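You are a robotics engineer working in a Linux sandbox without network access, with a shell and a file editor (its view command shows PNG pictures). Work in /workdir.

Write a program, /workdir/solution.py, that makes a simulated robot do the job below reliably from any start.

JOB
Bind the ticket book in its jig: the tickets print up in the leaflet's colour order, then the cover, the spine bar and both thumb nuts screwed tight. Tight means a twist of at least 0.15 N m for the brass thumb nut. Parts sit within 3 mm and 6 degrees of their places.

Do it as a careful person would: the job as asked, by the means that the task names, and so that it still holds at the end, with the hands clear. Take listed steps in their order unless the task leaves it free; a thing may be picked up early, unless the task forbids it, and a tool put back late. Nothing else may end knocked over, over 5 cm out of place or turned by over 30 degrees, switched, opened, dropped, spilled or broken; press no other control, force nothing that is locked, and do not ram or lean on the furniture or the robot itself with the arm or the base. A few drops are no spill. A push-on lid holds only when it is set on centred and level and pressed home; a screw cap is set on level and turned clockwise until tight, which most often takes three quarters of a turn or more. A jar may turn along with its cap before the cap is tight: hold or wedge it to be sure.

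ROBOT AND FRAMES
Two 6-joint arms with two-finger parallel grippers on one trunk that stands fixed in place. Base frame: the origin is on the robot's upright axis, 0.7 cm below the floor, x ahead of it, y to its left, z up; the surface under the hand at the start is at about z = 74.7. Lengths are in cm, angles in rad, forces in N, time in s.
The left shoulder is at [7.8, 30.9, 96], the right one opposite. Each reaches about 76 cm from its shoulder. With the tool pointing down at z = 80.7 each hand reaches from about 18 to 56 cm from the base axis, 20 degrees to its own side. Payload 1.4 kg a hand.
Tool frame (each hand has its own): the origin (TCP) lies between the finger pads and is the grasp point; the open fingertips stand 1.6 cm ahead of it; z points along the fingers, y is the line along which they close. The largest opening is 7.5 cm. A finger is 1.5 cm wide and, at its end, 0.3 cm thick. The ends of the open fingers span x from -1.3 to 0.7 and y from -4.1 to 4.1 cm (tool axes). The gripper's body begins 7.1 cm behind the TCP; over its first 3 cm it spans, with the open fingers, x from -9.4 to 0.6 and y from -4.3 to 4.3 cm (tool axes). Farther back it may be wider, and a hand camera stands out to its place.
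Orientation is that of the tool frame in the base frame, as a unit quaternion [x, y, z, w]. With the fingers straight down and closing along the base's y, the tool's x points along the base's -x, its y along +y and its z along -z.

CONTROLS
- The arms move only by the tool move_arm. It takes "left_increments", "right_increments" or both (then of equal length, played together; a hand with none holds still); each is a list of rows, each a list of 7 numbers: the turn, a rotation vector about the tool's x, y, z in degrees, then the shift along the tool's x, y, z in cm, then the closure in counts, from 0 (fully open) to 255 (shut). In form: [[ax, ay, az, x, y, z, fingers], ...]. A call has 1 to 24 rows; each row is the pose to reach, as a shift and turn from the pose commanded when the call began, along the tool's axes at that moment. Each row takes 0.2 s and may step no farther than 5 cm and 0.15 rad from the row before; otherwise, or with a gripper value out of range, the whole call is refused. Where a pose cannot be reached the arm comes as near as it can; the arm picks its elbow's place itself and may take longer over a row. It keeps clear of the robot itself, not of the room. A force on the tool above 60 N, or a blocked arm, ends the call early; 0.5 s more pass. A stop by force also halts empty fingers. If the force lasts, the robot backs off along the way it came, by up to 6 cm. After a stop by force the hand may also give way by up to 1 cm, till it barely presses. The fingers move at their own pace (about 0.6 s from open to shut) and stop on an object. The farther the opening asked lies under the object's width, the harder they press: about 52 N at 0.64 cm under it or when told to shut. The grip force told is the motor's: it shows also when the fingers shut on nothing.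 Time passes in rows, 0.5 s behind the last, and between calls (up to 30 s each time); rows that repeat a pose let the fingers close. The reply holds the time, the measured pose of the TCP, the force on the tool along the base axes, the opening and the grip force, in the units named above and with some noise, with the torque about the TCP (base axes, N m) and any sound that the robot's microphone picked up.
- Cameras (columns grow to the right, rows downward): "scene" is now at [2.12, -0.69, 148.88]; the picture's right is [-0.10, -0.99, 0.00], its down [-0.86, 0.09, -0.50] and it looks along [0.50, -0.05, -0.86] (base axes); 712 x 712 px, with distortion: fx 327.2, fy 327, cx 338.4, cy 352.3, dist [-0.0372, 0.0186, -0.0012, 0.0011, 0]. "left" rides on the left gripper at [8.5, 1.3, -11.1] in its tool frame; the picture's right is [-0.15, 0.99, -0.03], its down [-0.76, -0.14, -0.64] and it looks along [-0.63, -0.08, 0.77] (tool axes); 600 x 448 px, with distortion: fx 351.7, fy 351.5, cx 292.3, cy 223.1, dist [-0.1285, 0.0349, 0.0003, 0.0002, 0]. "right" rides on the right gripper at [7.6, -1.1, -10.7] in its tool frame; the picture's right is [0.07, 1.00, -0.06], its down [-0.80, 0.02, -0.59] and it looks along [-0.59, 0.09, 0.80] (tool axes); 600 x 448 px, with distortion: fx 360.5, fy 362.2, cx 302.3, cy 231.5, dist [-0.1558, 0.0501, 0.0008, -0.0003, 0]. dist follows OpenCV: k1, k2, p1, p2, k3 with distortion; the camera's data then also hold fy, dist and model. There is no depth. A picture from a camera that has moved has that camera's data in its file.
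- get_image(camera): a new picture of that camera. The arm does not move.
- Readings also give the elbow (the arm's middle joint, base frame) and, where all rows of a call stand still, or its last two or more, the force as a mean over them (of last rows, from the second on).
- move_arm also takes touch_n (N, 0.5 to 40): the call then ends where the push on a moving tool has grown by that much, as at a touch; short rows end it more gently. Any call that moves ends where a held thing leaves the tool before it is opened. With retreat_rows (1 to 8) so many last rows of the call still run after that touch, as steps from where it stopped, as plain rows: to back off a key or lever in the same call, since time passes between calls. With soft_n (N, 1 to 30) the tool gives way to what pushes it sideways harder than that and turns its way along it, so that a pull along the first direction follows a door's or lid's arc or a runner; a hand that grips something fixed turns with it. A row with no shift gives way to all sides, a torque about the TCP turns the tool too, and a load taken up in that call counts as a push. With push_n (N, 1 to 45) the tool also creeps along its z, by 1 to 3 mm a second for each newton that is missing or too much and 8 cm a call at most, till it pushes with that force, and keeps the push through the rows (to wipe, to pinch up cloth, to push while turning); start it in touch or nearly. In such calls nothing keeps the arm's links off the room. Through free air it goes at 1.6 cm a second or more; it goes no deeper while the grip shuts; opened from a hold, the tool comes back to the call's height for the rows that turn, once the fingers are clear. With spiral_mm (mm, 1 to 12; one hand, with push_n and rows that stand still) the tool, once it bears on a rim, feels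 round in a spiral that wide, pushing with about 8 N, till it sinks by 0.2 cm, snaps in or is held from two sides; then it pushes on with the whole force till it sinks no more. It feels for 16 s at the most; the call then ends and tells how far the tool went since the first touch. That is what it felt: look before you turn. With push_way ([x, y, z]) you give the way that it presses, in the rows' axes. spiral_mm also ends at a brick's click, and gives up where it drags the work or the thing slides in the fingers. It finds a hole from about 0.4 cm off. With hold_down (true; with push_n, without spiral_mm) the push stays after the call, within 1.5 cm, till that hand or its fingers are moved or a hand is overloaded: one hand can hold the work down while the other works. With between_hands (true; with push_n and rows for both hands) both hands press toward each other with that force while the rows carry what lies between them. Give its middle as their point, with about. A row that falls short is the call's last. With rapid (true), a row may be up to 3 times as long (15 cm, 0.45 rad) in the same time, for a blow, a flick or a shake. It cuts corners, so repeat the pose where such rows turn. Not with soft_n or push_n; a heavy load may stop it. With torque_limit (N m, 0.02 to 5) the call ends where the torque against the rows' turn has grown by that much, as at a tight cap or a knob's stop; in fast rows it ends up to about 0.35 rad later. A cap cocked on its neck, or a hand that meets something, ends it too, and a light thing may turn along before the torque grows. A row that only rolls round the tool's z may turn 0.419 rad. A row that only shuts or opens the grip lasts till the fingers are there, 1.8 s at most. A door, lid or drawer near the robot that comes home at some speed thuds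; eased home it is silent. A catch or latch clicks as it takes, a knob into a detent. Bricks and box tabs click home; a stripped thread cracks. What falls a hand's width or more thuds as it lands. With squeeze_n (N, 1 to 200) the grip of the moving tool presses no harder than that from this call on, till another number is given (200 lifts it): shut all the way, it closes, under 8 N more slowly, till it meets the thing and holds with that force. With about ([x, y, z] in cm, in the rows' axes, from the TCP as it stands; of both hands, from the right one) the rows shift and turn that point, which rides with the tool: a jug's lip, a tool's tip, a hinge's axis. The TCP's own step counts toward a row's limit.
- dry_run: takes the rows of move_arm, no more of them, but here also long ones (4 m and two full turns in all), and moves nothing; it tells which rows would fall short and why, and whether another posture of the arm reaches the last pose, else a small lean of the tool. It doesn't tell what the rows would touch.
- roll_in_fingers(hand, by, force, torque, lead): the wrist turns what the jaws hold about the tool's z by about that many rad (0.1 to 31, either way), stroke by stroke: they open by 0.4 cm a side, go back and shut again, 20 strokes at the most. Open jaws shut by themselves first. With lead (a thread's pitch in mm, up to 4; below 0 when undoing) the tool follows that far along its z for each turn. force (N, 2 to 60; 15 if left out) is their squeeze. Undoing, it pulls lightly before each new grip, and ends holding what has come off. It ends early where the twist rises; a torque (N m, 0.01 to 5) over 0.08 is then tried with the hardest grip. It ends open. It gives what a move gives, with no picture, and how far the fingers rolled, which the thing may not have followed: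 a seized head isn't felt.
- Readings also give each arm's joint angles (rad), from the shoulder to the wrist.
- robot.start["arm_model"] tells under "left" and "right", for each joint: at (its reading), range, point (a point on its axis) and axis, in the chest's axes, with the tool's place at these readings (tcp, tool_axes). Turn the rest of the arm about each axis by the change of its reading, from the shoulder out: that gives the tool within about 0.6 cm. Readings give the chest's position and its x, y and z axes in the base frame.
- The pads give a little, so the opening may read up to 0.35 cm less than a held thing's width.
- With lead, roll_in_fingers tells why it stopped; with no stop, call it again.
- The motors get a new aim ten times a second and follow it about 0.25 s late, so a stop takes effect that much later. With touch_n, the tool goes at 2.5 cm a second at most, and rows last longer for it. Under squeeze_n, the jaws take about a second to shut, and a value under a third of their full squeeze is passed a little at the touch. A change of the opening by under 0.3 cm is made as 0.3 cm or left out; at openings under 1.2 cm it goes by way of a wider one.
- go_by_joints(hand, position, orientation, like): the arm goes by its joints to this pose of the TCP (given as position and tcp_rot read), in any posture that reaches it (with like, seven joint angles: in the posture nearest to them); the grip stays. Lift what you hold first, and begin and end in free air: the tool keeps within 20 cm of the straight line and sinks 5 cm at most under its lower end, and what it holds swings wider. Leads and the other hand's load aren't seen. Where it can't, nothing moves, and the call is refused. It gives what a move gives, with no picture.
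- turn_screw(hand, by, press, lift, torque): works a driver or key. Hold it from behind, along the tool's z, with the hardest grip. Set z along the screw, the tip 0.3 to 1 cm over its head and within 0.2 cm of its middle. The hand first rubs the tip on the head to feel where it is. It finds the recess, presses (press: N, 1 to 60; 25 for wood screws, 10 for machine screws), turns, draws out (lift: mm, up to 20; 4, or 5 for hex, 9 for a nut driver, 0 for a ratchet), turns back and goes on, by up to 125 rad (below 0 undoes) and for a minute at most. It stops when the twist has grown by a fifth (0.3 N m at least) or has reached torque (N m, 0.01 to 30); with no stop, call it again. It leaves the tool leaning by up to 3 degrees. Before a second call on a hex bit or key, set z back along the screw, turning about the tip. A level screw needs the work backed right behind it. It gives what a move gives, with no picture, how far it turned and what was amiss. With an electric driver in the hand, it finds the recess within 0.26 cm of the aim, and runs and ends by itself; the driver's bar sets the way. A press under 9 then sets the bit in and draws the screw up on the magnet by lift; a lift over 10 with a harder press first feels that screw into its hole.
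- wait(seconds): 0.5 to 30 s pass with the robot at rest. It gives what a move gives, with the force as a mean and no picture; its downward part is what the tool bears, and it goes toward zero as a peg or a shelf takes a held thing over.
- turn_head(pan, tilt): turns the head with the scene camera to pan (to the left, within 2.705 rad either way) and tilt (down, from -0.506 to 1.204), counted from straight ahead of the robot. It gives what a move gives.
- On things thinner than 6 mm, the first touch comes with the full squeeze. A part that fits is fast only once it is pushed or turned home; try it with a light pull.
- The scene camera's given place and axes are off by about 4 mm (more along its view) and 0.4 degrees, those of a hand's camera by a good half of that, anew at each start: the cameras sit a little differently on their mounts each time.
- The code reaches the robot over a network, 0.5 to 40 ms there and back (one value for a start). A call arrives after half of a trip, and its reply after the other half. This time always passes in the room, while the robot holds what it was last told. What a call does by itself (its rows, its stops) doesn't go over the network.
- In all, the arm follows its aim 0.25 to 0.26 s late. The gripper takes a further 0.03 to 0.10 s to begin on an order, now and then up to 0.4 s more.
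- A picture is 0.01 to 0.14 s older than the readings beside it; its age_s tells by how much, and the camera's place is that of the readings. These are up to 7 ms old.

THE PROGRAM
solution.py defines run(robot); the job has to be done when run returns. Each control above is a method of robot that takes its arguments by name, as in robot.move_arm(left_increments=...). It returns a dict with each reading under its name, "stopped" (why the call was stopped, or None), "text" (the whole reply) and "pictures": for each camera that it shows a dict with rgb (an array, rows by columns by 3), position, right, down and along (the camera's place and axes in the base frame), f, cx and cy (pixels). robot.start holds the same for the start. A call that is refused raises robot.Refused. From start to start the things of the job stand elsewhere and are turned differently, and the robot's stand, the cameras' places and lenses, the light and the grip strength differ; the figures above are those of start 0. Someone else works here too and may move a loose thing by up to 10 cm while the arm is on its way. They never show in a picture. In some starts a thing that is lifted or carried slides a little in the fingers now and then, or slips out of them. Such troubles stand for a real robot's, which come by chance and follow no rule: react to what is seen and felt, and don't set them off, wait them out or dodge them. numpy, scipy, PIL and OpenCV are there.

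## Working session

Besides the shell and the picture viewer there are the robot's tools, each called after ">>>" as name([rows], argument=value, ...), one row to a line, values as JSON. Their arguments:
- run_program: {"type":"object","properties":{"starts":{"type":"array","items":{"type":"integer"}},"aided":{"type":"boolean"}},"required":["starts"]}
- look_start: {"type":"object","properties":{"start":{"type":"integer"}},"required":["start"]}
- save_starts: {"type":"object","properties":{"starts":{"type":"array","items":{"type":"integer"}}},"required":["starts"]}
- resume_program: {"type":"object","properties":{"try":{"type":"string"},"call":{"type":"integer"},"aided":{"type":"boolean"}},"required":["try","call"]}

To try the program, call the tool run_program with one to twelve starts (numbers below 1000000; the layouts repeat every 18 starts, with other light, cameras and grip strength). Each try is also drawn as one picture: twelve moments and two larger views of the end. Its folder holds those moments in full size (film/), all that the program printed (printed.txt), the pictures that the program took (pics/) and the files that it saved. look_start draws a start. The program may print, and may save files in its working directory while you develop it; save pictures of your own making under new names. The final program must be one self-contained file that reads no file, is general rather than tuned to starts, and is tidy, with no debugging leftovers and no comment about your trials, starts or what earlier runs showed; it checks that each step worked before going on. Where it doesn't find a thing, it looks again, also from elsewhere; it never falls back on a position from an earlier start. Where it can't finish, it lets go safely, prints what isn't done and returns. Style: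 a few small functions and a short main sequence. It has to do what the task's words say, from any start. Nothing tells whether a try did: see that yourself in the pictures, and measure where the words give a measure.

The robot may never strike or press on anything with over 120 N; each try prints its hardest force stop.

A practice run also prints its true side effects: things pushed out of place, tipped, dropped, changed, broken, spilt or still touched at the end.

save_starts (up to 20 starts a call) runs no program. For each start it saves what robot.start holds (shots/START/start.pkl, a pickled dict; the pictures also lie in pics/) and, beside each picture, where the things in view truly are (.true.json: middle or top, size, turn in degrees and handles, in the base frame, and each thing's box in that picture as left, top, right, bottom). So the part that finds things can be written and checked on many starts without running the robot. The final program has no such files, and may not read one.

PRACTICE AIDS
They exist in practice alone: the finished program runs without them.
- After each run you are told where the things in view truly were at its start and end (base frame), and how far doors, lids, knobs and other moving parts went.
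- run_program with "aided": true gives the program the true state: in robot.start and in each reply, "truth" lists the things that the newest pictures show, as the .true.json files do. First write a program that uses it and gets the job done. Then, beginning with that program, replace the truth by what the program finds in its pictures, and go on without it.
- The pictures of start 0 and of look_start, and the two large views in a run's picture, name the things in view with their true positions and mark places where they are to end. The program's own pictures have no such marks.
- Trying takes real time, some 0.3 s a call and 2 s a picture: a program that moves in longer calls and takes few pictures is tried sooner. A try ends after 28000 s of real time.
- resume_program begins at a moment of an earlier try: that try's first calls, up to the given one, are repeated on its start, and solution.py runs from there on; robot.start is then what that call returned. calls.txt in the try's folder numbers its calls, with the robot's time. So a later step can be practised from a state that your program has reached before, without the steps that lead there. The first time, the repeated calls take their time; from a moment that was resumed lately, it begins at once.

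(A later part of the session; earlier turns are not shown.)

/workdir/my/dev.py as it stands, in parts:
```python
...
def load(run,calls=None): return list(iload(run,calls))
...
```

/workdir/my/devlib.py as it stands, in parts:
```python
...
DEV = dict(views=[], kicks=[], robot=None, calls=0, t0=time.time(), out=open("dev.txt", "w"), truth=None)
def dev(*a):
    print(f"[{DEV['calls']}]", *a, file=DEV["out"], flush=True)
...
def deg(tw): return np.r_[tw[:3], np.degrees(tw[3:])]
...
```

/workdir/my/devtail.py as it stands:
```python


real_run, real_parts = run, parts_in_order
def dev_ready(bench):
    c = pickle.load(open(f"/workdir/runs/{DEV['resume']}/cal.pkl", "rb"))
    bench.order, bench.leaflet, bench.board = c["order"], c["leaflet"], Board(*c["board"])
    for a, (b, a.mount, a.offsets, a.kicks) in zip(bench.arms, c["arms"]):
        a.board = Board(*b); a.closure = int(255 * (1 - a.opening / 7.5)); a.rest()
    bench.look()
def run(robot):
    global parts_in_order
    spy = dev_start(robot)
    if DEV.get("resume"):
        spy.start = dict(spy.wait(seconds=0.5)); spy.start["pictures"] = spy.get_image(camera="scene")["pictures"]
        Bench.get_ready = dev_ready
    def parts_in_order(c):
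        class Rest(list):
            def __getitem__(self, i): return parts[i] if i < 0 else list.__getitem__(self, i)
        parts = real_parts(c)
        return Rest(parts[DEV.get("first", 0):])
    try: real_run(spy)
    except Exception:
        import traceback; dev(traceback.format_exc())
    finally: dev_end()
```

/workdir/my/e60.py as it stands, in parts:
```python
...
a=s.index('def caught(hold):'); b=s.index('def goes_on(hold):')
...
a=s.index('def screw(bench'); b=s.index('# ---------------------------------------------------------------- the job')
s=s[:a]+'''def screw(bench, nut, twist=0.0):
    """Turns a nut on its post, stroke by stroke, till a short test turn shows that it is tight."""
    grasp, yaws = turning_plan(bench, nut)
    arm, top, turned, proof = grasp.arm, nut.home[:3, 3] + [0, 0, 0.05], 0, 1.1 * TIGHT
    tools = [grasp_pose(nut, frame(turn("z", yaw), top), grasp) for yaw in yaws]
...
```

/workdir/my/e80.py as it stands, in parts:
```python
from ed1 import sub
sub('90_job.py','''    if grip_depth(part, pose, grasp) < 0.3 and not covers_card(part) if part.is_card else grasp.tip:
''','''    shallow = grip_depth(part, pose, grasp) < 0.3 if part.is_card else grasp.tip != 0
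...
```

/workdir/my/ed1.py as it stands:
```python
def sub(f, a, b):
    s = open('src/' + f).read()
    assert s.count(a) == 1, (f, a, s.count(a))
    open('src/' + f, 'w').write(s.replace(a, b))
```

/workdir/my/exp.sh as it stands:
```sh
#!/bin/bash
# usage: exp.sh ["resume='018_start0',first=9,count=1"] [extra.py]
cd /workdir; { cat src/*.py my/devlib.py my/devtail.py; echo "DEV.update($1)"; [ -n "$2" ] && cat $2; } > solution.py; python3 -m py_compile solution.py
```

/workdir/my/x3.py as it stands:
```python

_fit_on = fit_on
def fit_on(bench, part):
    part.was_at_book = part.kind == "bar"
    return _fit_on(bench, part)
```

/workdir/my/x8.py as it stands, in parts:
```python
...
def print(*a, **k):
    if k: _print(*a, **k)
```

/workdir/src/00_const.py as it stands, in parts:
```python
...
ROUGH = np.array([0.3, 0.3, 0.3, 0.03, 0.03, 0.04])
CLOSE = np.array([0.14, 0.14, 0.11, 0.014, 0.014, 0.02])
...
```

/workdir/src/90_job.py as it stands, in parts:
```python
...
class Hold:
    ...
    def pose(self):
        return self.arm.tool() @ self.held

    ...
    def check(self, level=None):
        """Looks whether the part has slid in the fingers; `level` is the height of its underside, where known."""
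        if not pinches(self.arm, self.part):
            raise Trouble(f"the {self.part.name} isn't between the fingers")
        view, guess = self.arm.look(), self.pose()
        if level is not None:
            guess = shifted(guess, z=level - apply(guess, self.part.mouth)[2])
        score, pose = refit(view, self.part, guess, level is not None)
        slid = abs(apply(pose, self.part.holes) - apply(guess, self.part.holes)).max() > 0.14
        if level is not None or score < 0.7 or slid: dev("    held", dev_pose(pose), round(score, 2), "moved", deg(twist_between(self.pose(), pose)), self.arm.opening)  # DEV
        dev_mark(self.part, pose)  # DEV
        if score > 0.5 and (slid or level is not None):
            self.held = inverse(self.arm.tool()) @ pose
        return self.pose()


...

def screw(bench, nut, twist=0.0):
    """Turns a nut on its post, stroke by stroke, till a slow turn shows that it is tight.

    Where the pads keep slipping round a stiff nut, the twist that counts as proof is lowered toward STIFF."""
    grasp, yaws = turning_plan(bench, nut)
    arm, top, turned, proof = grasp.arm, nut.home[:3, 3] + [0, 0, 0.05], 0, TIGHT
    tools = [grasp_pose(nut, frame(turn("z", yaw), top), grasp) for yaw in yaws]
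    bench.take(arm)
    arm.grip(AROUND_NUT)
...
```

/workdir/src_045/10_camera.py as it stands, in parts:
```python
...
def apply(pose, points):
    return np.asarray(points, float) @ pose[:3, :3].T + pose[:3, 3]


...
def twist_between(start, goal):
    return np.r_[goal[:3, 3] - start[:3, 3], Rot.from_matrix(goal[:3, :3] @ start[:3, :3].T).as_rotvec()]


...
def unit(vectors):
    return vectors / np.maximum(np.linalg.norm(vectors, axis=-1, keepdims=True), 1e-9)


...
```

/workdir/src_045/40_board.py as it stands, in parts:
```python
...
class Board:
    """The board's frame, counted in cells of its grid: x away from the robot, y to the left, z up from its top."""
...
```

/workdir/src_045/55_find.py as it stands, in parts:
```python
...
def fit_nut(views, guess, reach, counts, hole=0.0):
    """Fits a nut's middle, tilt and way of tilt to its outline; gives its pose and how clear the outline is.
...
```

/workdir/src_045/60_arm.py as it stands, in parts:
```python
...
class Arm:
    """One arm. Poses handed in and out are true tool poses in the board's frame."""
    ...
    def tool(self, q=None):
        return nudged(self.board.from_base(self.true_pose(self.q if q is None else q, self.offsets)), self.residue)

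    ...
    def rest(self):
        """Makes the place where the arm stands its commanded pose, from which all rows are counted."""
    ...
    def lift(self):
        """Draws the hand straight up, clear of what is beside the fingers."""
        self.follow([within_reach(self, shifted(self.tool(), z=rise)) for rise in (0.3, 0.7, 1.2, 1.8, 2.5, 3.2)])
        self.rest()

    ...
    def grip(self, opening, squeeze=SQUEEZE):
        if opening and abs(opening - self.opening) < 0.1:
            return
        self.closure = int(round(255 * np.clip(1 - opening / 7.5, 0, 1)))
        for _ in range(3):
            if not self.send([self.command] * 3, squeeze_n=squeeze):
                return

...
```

```bash
cd /workdir; cat > my/x9.py <<'E'

import os
DEV["resume"] = "049_start" + os.getcwd().split("start")[1]
_ready, _settle, _look, _tp = dev_ready, Arm.settle, Arm.look, turning_plan
def dev_ready(bench):
    c = pickle.load(open(f"/workdir/runs/{DEV['resume']}/cal.pkl", "rb"))
    for a, (b, a.mount, a.offsets, a.kicks) in zip(bench.arms, c["arms"]):
        a.board = Board(*b); a.closure = int(255 * (1 - a.opening / 7.5)); a.rest()
    bench.arms[0].grip(4.2); bench.arms[0].lift()
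    _ready(bench)
def turning_plan(bench, nut):
    g, y = _tp(bench, nut); dev("TURNING", g.arm.hand, g[1:], y[0], y[-1]); return g, y
def settle(arm, pose, *a, **k):
    n = DEV["calls"]; _settle(arm, pose, *a, **k)
    dev("  SETTLED", DEV["calls"] - n, deg(twist_between(pose, arm.tool())), arm.reply[arm.hand + "_contact_force"], "q", arm.q)
def look(arm):
    v = _look(arm); nut = DEV.get("nut")
    if nut:
        p, s = fit_nut([v], nut.home, (1, 1, 1, 0, 0), (11, 11, 11, 1, 1)); d = (p - nut.home)[:3, 3]; u = unit(p[:3, 3] - v.pose[:3, 3])
        dev("  LOOK", v.placed, deg(arm.residue), "nut", d - u * (d @ u), round(s, 2))
    return v
Arm.settle, Arm.look = settle, look
def fit_on(bench, part):
    DEV["nut"] = part
    for i in range(8):
        try: screw(bench, part); dev("TIGHT"); break
        except Trouble as t: dev("TROUBLE", t)
    raise SystemError("dev stop: done")
E
my/exp.sh "first=9,limit=190" my/x9.py
```

```text
(no output)
```

>>> resume_program(try="045_start74", call=837)

```text
start 74: the program ran to its end; ended at 1110 s after 123 calls; force stops 0; side effects: none; picture: runs/050_start74/film.png
truly, at the start (base frame, cm): red gift ticket middle [38.2, -22.6, 76.5], turned -90.0 degrees; orange gift ticket middle [39.1, -8.7, 76.5], turned 88.0 degrees; yellow gift ticket middle [54.1, 20.4, 76.5], turned 91.0 degrees; green gift ticket middle [50.7, -9.9, 76.5], turned -102.0 degrees; blue gift ticket middle [48.9, -23.6, 76.5], turned 99.0 degrees; purple gift ticket middle [43.9, 36.7, 76.5], turned -115.0 degrees; pink gift ticket middle [55.6, 35.5, 76.5], turned -102.0 degrees; ticket book cover middle [42.6, 21.9, 76.5], turned -89.0 degrees; spine bar middle [55.6, -11.3, 76.0], turned 76.0 degrees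; brass thumb nut middle [39.3, 39.7, 76.1], turned 95.0 degrees; brass thumb nut middle [29.3, -28.6, 76.1], turned 120.0 degrees; grey project board middle [45.2, 6.2, 75.9], turned -96.0 degrees; ticket book back middle [50.0, 5.7, 78.0], turned -96.0 degrees
truly, at the end (base frame, cm): red gift ticket middle [49.9, 5.8, 76.7], turned -97.0 degrees; orange gift ticket middle [50.0, 5.8, 76.9], turned -97.0 degrees; yellow gift ticket middle [50.0, 5.8, 77.1], turned -97.0 degrees; green gift ticket middle [49.9, 5.8, 77.3], turned -97.0 degrees; blue gift ticket middle [50.0, 5.8, 77.5], turned -97.0 degrees; purple gift ticket middle [50.0, 5.8, 77.7], turned -97.0 degrees; pink gift ticket middle [50.0, 5.8, 77.8], turned -97.0 degrees; ticket book cover middle [50.0, 5.8, 78.1], turned -97.0 degrees; spine bar middle [51.8, 5.6, 78.6], turned 84.0 degrees; brass thumb nut middle [39.3, 39.7, 76.1], turned 95.0 degrees; brass thumb nut middle [51.4, 2.1, 79.4], turned -11.0 degrees; ticket book back middle [50.0, 5.7, 78.0], turned -96.0 degrees; grey project board middle [45.2, 6.2, 75.9], turned -96.0 degrees; ticket book leaflet middle [76.1, 13.2, 87.9], turned -93.0 degrees
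```

>>> resume_program(try="045_start75", call=1054)

```text
start 75: the program ran to its end; ended at 1452 s after 143 calls; force stops 0; side effects: the hand isn't clear of tbook purple; picture: runs/051_start75/film.png
truly, at the start (base frame, cm): red gift ticket middle [58.5, -25.8, 75.3], turned 73.0 degrees; orange gift ticket middle [59.8, -11.0, 75.3], turned -104.0 degrees; yellow gift ticket middle [48.2, -25.2, 75.3], turned 95.0 degrees; green gift ticket middle [61.3, 32.8, 75.3], turned 99.0 degrees; blue gift ticket middle [61.1, 18.9, 75.3], turned 80.0 degrees; purple gift ticket middle [49.7, 33.1, 75.3], turned -125.0 degrees; pink gift ticket middle [49.2, 19.5, 75.3], turned 86.0 degrees; ticket book cover middle [48.6, -11.1, 75.3], turned -79.0 degrees; spine bar middle [54.9, 21.6, 74.8], turned 102.0 degrees; brass thumb nut middle [41.8, -19.7, 74.9], turned -132.0 degrees; brass thumb nut middle [38.4, -2.3, 74.9], turned -165.0 degrees; grey project board middle [52.9, 4.0, 74.7], turned -92.0 degrees; ticket book back middle [57.7, 3.8, 76.8], turned -92.0 degrees
truly, at the end (base frame, cm): red gift ticket middle [57.6, 3.8, 75.5], turned -92.0 degrees; orange gift ticket middle [57.5, 3.8, 75.7], turned -92.0 degrees; yellow gift ticket middle [57.6, 3.8, 75.9], turned -92.0 degrees; green gift ticket middle [57.6, 3.8, 76.1], turned -92.0 degrees; blue gift ticket middle [57.6, 3.8, 76.3], turned -92.0 degrees; purple gift ticket middle [57.6, 3.8, 76.4], turned -92.0 degrees; pink gift ticket middle [57.6, 3.8, 76.6], turned -92.0 degrees; ticket book cover middle [57.6, 3.8, 76.8], turned -92.0 degrees; spine bar middle [59.4, 3.7, 77.3], turned 88.0 degrees; brass thumb nut middle [59.3, 0.3, 78.2], turned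 92.0 degrees; brass thumb nut middle [38.4, -2.3, 74.9], turned -165.0 degrees; ticket book back middle [57.6, 3.8, 76.8], turned -92.0 degrees; grey project board middle [52.9, 4.0, 74.7], turned -92.0 degrees; ticket book leaflet middle [84.4, -0.1, 86.7], turned -101.0 degrees
```

```bash
cd /workdir; for d in $(ls -d runs/05*_start7[45]); do echo $d; grep -E "TURNING|SETTLED |LOOK|TROUBLE|TIGHT|Error" $d/dev.txt | grep -v UNSETT | tr -s ' ' | cut -c1-150 | head -22; done
```

```text
runs/050_start74
[12] TURNING left (90, -24, 0, 0, 0) -40.91612742621696 -190.91612742621697
[16] LOOK True [-0.11 -0.18 -0.12 0.3 0.5 -0.05] nut [0.04 0.06 0.09] 0.89
[22] SETTLED 6 [-0.12 -0.05 -0.14 0.46 -0.4 0.09] [2.3, -2.6, -0.1] q [-0.62 1.15 -0.85 -0.42 0.42 1.34]
[29] LOOK True [-0.02 -0. -0.17 0.28 0.66 0.15] nut [ 0.11 -0.01 0.11] 0.87
[37] SETTLED 8 [ 0.09 0.02 0.12 -0.06 0.19 0.03] [5.7, -3.0, 0.6] q [-0.62 1.16 -0.89 -0.4 0.41 1.33]
[44] LOOK True [ 0.03 0. -0.12 0.22 0.54 0.14] nut [0.02 0.02 0.04] 0.9
[52] SETTLED 8 [-0.01 0.13 -0.06 -0.55 0.32 -0.85] [6.0, -4.0, 1.4] q [-0.61 1.14 -0.84 -0.43 0.4 1.31]
[59] LOOK True [ 0.05 0. -0.11 0.23 0.55 0.12] nut [ 0.09 -0.07 0.03] 0.87
[64] SETTLED 5 [-0.09 0.08 -0.08 -0.18 0.28 -0.83] [4.7, -3.6, 0.0] q [-0.62 1.14 -0.84 -0.43 0.4 1.32]
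[71] LOOK True [ 0.03 -0. -0.13 0.27 0.56 0.15] nut [ 0.07 -0.06 0.01] 0.86
[77] SETTLED 6 [ 0.08 0.07 0.14 -0.21 -0.06 -0.59] [2.1, -2.1, 0.4] q [-0.62 1.14 -0.85 -0.43 0.4 1.32]
[84] LOOK True [ 0.02 -0.02 -0.07 0.26 0.53 0.09] nut [ 0.03 -0.03 0. ] 0.83
[86] SETTLED 2 [ 0.04 0. 0.14 -0.26 0.1 -0.33] [5.1, -3.6, 1.0] q [-0.62 1.15 -0.87 -0.42 0.4 1.33]
[93] LOOK True [ 0.03 -0.01 -0.1 0.22 0.56 0.14] nut [-0.11 -0.01 -0.11] 0.87
[101] SETTLED 8 [-0.07 0.02 -0.08 -0.55 0.59 -0.94] [3.6, -1.2, 1.0] q [-0.61 1.15 -0.86 -0.42 0.39 1.31]
[108] LOOK True [ 0.02 -0. -0.1 0.23 0.55 0.1 ] nut [ 0.01 -0.05 -0.03] 0.85
[116] SETTLED 8 [ 0.1 0.11 0.07 -0.7 0.16 -0.51] [2.9, -2.1, 0.3] q [-0.61 1.14 -0.85 -0.43 0.4 1.32]
[123] TIGHT
 raise SystemError("dev stop: done")
SystemError: dev stop: done
runs/051_start75
[12] TURNING left (90, -44, 0, 0, 0) -72.33469234900028 -162.33469234900028
[15] LOOK False [0. 0. 0. 0. 0. 0.] nut [-0.16 0.13 -0.31] 0.72
[17] SETTLED 2 [-0.1 -0.01 0.04 0.23 -0.33 0.29] [-3.7, 3.7, -0.4] q [-0.63 1.13 -0.66 -1.08 0.58 0.77]
[23] LOOK False [0. 0. 0. 0. 0. 0.] nut [-0.16 0.08 -0.37] 0.74
[25] SETTLED 2 [ 0.02 0.04 -0.02 -0.2 0.06 0.01] [2.2, -1.4, -0.6] q [-0.63 1.14 -0.67 -1.07 0.57 0.76]
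[31] LOOK False [0. 0. 0. 0. 0. 0.] nut [-0.17 0.01 -0.43] 0.67
[33] SETTLED 2 [-0.1 0.08 0.04 0.36 -0.19 -0.55] [1.2, -0.2, 0.8] q [-0.63 1.13 -0.65 -1.09 0.57 0.75]
[40] LOOK True [-0.49 0.08 0.15 -0.07 -0.85 -0.41] nut [-0.21 0.21 -0.44] 0.71
[42] SETTLED 2 [-0.13 -0.06 -0.09 0.2 -0.24 -0. ] [6.7, -3.6, 0.3] q [-0.63 1.19 -0.76 -1.01 0.57 0.77]
[48] TROUBLE stopped in row 3 (left hand): the held thing left the tool; the commanded pose is now the measured one
[48] TURNING left (90, -44, 0, 0, 0) -72.33469234900028 -162.33469234900028
[51] LOOK False [-0.49 0.08 0.15 -0.07 -0.85 -0.41] nut [-0.21 0.11 -0.43] 0.76
[55] SETTLED 4 [ 0.1 0.04 0.03 -0.33 0.18 -0.59] [3.9, -3.0, 0.3] q [-0.62 1.19 -0.77 -1.01 0.55 0.76]
[57] TROUBLE the nut isn't on its post
[57] TURNING left (90, -44, 0, 0, 0) -72.33469234900028 -162.33469234900028
[60] LOOK False [-0.49 0.08 0.15 -0.07 -0.85 -0.41] nut [-0.12 0.05 -0.37] 0.7
[62] SETTLED 2 [ 0.04 0.04 0.06 -0.03 0.08 -0.04] [2.7, -3.3, -0.2] q [-0.62 1.19 -0.78 -1. 0.56 0.77]
[64] TROUBLE the nut isn't on its post
[64] TURNING left (90, -44, 0, 0, 0) -72.33469234900028 -162.33469234900028
[67] LOOK False [-0.49 0.08 0.15 -0.07 -0.85 -0.41] nut [-0.14 0.1 -0.38] 0.72
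[69] SETTLED 2 [ 0.01 0.02 -0.04 0.01 0.25 -0.33] [2.3, -1.4, 0.1] q [-0.62 1.19 -0.78 -1. 0.56 0.76]
[71] TROUBLE the nut isn't on its post
```

```bash
cd /workdir; grep -n "residue" src/*.py | cut -c1-160; grep -n "def nudged" -A4 src/*.py | cut -c1-160; cat > my/e82.py <<'E'
from ed1 import sub
sub('90_job.py','''def screw(''','''def close_in(arm, nut, tool):
    """Brings the open fingers round a nut on its post.

    From a flat angle the grid tells the hand's height poorly, so a nut that seems to lie under its seat corrects it."""
    view = arm.look()
    seen, score = fit_nut([view], nut.home, (1, 1, 1, 0, 0), (9, 9, 9, 1, 1))
    to_nut, to_seat = (apply(pose, nut.mouth / 2) - view.pose[:3, 3] for pose in (seen, nut.home))
    under = to_seat[2] - to_nut[2] * np.hypot(*to_seat[:2]) / np.hypot(*to_nut[:2])
    dev("  UNDER", round(under, 2), round(score, 2), round(unit(to_seat)[2], 2))  # DEV
    if score > 0.55 and unit(to_seat)[2] > -0.62:
        arm.residue[2] += np.clip(under, 0, 0.7)
    arm.settle(tool, CLOSE * [1, 1, 1.3, 1, 1, 3])
    arm.settle(tool, ROUGH * [0.7, 0.7, 0.7, 1, 1, 2])


def screw(''')
sub('90_job.py','''        arm.look()
        arm.settle(tools[0], CLOSE * [1, 1, 1.3, 1, 1, 3])
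''','''        close_in(arm, nut, tools[0])
''')
E
PYTHONPATH=my python3 my/e82.py; python3 - <<'E'
p='/workdir/my/x9.py'; s=open(p).read()
s=s[:s.index('def fit_on')]+'''_fit_on = fit_on
def fit_on(bench, part):
    if not DEV.get("began"): part.pose = part.home
    DEV["began"] = 1
    _fit_on(bench, part)
'''
open(p,'w').write(s)
E
my/exp.sh "first=9,limit=600,most=8" my/x9.py
```

```text
src/60_arm.py:24:        self.offsets, self.residue = np.zeros(6), np.zeros(6)
src/60_arm.py:37:        return nudged(self.board.from_base(self.true_pose(self.q if q is None else q, self.offsets)), self.residue)
src/60_arm.py:40:        q = backward(self.side, self.board.to_base(nudged(pose, -self.residue)))[0] - self.offsets
src/60_arm.py:193:            self.residue = twist_between(modelled, view.pose @ inverse(self.camera_in_tool()))
src/10_camera.py:27:def nudged(pose, twist):
src/10_camera.py-28-    """The pose shifted by twist[:3] and turned about its own origin by twist[3:]."""
src/10_camera.py-29-    return frame(Rot.from_rotvec(twist[3:]).as_matrix() @ pose[:3, :3], pose[:3, 3] + twist[:3])
src/10_camera.py-30-
src/10_camera.py-31-
```

>>> resume_program(try="045_start75", call=1054)

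```text
start 75: the program ran to its end; ended at 1824 s after 416 calls; force stops 0; side effects: none; picture: runs/052_start75/film.png
truly, at the start (base frame, cm): red gift ticket middle [58.5, -25.8, 75.3], turned 73.0 degrees; orange gift ticket middle [59.8, -11.0, 75.3], turned -104.0 degrees; yellow gift ticket middle [48.2, -25.2, 75.3], turned 95.0 degrees; green gift ticket middle [61.3, 32.8, 75.3], turned 99.0 degrees; blue gift ticket middle [61.1, 18.9, 75.3], turned 80.0 degrees; purple gift ticket middle [49.7, 33.1, 75.3], turned -125.0 degrees; pink gift ticket middle [49.2, 19.5, 75.3], turned 86.0 degrees; ticket book cover middle [48.6, -11.1, 75.3], turned -79.0 degrees; spine bar middle [54.9, 21.6, 74.8], turned 102.0 degrees; brass thumb nut middle [41.8, -19.7, 74.9], turned -132.0 degrees; brass thumb nut middle [38.4, -2.3, 74.9], turned -165.0 degrees; grey project board middle [52.9, 4.0, 74.7], turned -92.0 degrees; ticket book back middle [57.7, 3.8, 76.8], turned -92.0 degrees
truly, at the end (base frame, cm): red gift ticket middle [57.9, 3.9, 75.5], turned -92.0 degrees; orange gift ticket middle [57.8, 3.9, 75.7], turned -92.0 degrees; yellow gift ticket middle [57.9, 3.9, 75.9], turned -92.0 degrees; green gift ticket middle [57.8, 3.9, 76.1], turned -92.0 degrees; blue gift ticket middle [57.9, 3.9, 76.3], turned -92.0 degrees; purple gift ticket middle [57.8, 3.9, 76.4], turned -92.0 degrees; pink gift ticket middle [57.8, 3.9, 76.6], turned -92.0 degrees; ticket book cover middle [57.8, 3.9, 76.8], turned -92.0 degrees; spine bar middle [59.6, 3.8, 77.3], turned 88.0 degrees; brass thumb nut middle [59.5, 0.4, 78.2], turned 82.0 degrees; brass thumb nut middle [59.8, 7.3, 78.2], turned 117.0 degrees
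```

```bash
cd /workdir; d=$(ls -d runs/05*_start75 | tail -1); echo $d; grep -E "TURNING|UNDER|TROUBLE|turned|Error|stopped|STEP" $d/dev.txt | awk '$2=="turned"{printf " t(%s|%s)", $(NF-4), $NF; next} $2=="UNDER"{printf "\n%s U %s %s %s",$1,$3,$4,$5; next} {printf "\n%s", substr($0,1,120)}'
```

```text
runs/052_start75

[12] == STEP 9 nut t 1287.7 1282.8 real 14
[16] TURNING left (90, -44, 0, 0, 0) -72.33469234900028 -162.33469234900028
[20] U 0.66 0.58 -0.34 t(1.58|0.11)
[46] U -0.09 0.71 -0.34 t(1.45|0.18)
[72] U -0.02 0.58 -0.34
[84] stopped stopped in row 4 (left hand): the torque grew by the amount asked; the commanded pose is now the measured o t(1.45|-0.11)
[89] U 0.09 0.72 -0.33 t(1.56|0.11) t(1.54|0.06) t(1.52|-0.04) t(1.47|0.04) t(1.47|0.19) t(1.47|0.13) t(1.47|0.22) t(1.47|0.22) t(1.47|0.26) t(1.47|0.26) t(1.47|0.37)
[110] == STEP 10 nut t 1405.5 1282.8 real 897 t(1.61|0.1)
[186] TURNING left (90, -44, 0, 0, 0) -51.30239341626351 -171.3023934162635
[190] U -0.06 0.69 -0.29 t(1.47|0.06)
[201] U 0.17 0.6 -0.33 t(1.56|0.08)
[213] U 0.02 0.6 -0.34 t(1.47|0.08)
[223] U -0.13 0.63 -0.32 t(1.54|0.05)
[233] U -0.04 0.61 -0.33 t(1.58|0.01)
[250] U 0.03 0.61 -0.34 t(1.47|0.08)
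[264] U 0.05 0.58 -0.33 t(1.56|0.09)
[276] U 0.05 0.59 -0.34 t(1.47|0.04)
[292] U -0.0 0.57 -0.34 t(1.47|0.06)
[303] U -0.01 0.58 -0.33 t(1.47|0.06)
[313] U -0.07 0.61 -0.34 t(1.47|0.07)
[323] U 0.04 0.55 -0.33 t(1.56|0.06)
[339] U -0.13 0.58 -0.36 t(1.47|0.04)
[349] U 0.05 0.54 -0.33 t(1.47|0.04)
[363] U -0.04 0.59 -0.33 t(1.58|0.14)
[378] U -0.02 0.71 -0.35
[385] stopped stopped in row 5 (left hand): the torque grew by the amount asked; the commanded pose is now the measured  t(1.47|-0.15)
[390] U -0.08 0.62 -0.34 t(1.56|0.31)
[402] TURNING left (90, -44, 0, 0, 0) -72.33469234900028 -162.33469234900028
[405] U -0.11 0.74 -0.38 t(1.52|0.25) t(1.52|0.34)
```

```bash
cd /workdir; cat > my/e83.py <<'E'
from ed1 import sub
sub('90_job.py','''    if score > 0.55 and unit(to_seat)[2] > -0.62:
        arm.residue[2] += np.clip(under, 0, 0.7)
''','''    if score > 0.45 and unit(to_seat)[2] > -0.62:
        arm.residue[2] += np.clip(under - 0.08, 0, 0.55)
''')
sub('90_job.py','ROUGH * [0.7, 0.7, 0.7, 1, 1, 2]','ROUGH * [0.7, 0.7, 1, 1, 1, 2]')
E
PYTHONPATH=my python3 my/e83.py; my/final.sh; grep -nE "dev\(|DEV|dev_" solution.py; cat > my/lint.py <<'E'
import ast,re,builtins
src=open('/workdir/solution.py').read(); t=ast.parse(src)
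names=[n.name for n in ast.walk(t) if isinstance(n,(ast.FunctionDef,ast.ClassDef))]
for n in t.body:
    if isinstance(n,ast.Assign): names+= [x.id for tg in n.targets for x in ast.walk(tg) if isinstance(x,ast.Name)]
    if isinstance(n,(ast.Import,ast.ImportFrom)): names+=[a.asname or a.name for a in n.names]
print('unused',[n for n in names if len(re.findall(r'\b'+n+r'\b',src))<2])
stored={x.id for x in ast.walk(t) if isinstance(x,ast.Name) and isinstance(x.ctx,ast.Store)}|{a.arg for a in ast.walk(t) if isinstance(a,ast.arg)}|set(names)|set(dir(builtins))|{h.name for h in ast.walk(t) if isinstance(h,ast.ExceptHandler)}
print('undefined',{x.id for x in ast.walk(t) if isinstance(x,ast.Name) and x.id not in stored})
E
python3 my/lint.py; cp solution.py my/final_053.py; rm -rf src_053; cp -r src src_053
```

```text
1826 solution.py
unused []
undefined set()
```

>>> run_program(starts=[80,81,82,83,84,85,86,87,88,91,92,93])

```text
start 80: the simulator could not run this start; take another

start 81: the simulator could not run this start; take another

start 82: the simulator could not run this start; take another

start 83: the simulator could not run this start; take another

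start 84: the simulator could not run this start; take another

start 85: the simulator could not run this start; take another

start 86: the simulator could not run this start; take another

start 87: the simulator could not run this start; take another

start 88: the simulator could not run this start; take another

start 91: the simulator could not run this start; take another

start 92: the simulator could not run this start; take another

start 93: the simulator could not run this start; take another
```

```bash
cd /workdir; df -h /workdir /tmp | cat; df -i /workdir | cat; du -sh runs shots pics; free -m; ps aux --sort=-rss | head -6 | cut -c1-160; ls -la runs | tail -5; ls -la runs/053_start80 2>/dev/null; python3 -c "import solution; print('imports')"
```

```text
Filesystem      Size  Used Avail Use% Mounted on
/dev/vda        252G   16G   66G  19% /
/dev/vda        252G   16G   66G  19% /
Filesystem       Inodes IUsed    IFree IUse% Mounted on
/dev/vda       16777216 98433 16678783    1% /
14G	runs
256M	shots
4.0K	pics
               total        used        free      shared  buff/cache   available
Mem:            3984         404        3543          13         298        3580
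Swap:              0           0           0
USER       PID %CPU %MEM    VSZ   RSS TTY      STAT START   TIME COMMAND
root         1  0.5  0.3  68492 15280 ?        S<Ll Jan04  11:02 /process_api --firecracker-init --addr 0.0.0.0:2024 --max-ws-buffer-size 32768 --block-local-co
agent    14765  0.0  0.1   7112  4212 ?        R    19:13   0:00 ps aux --sort=-rss
agent      450  0.0  0.0   6124  3636 ?        Ss   Jan04   0:01 bash /dev/fd/3
agent    14755  0.0  0.0   6124  3376 ?        S    19:13   0:00 bash /dev/fd/3
drwxr-xr-x   4 agent agent 4096 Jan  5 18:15 049_start74
drwxr-xr-x   4 agent agent 4096 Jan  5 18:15 049_start75
drwxr-xr-x   4 agent agent 4096 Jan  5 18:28 050_start74
drwxr-xr-x   4 agent agent 4096 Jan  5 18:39 051_start75
drwxr-xr-x   4 agent agent 4096 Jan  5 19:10 052_start75
imports
```

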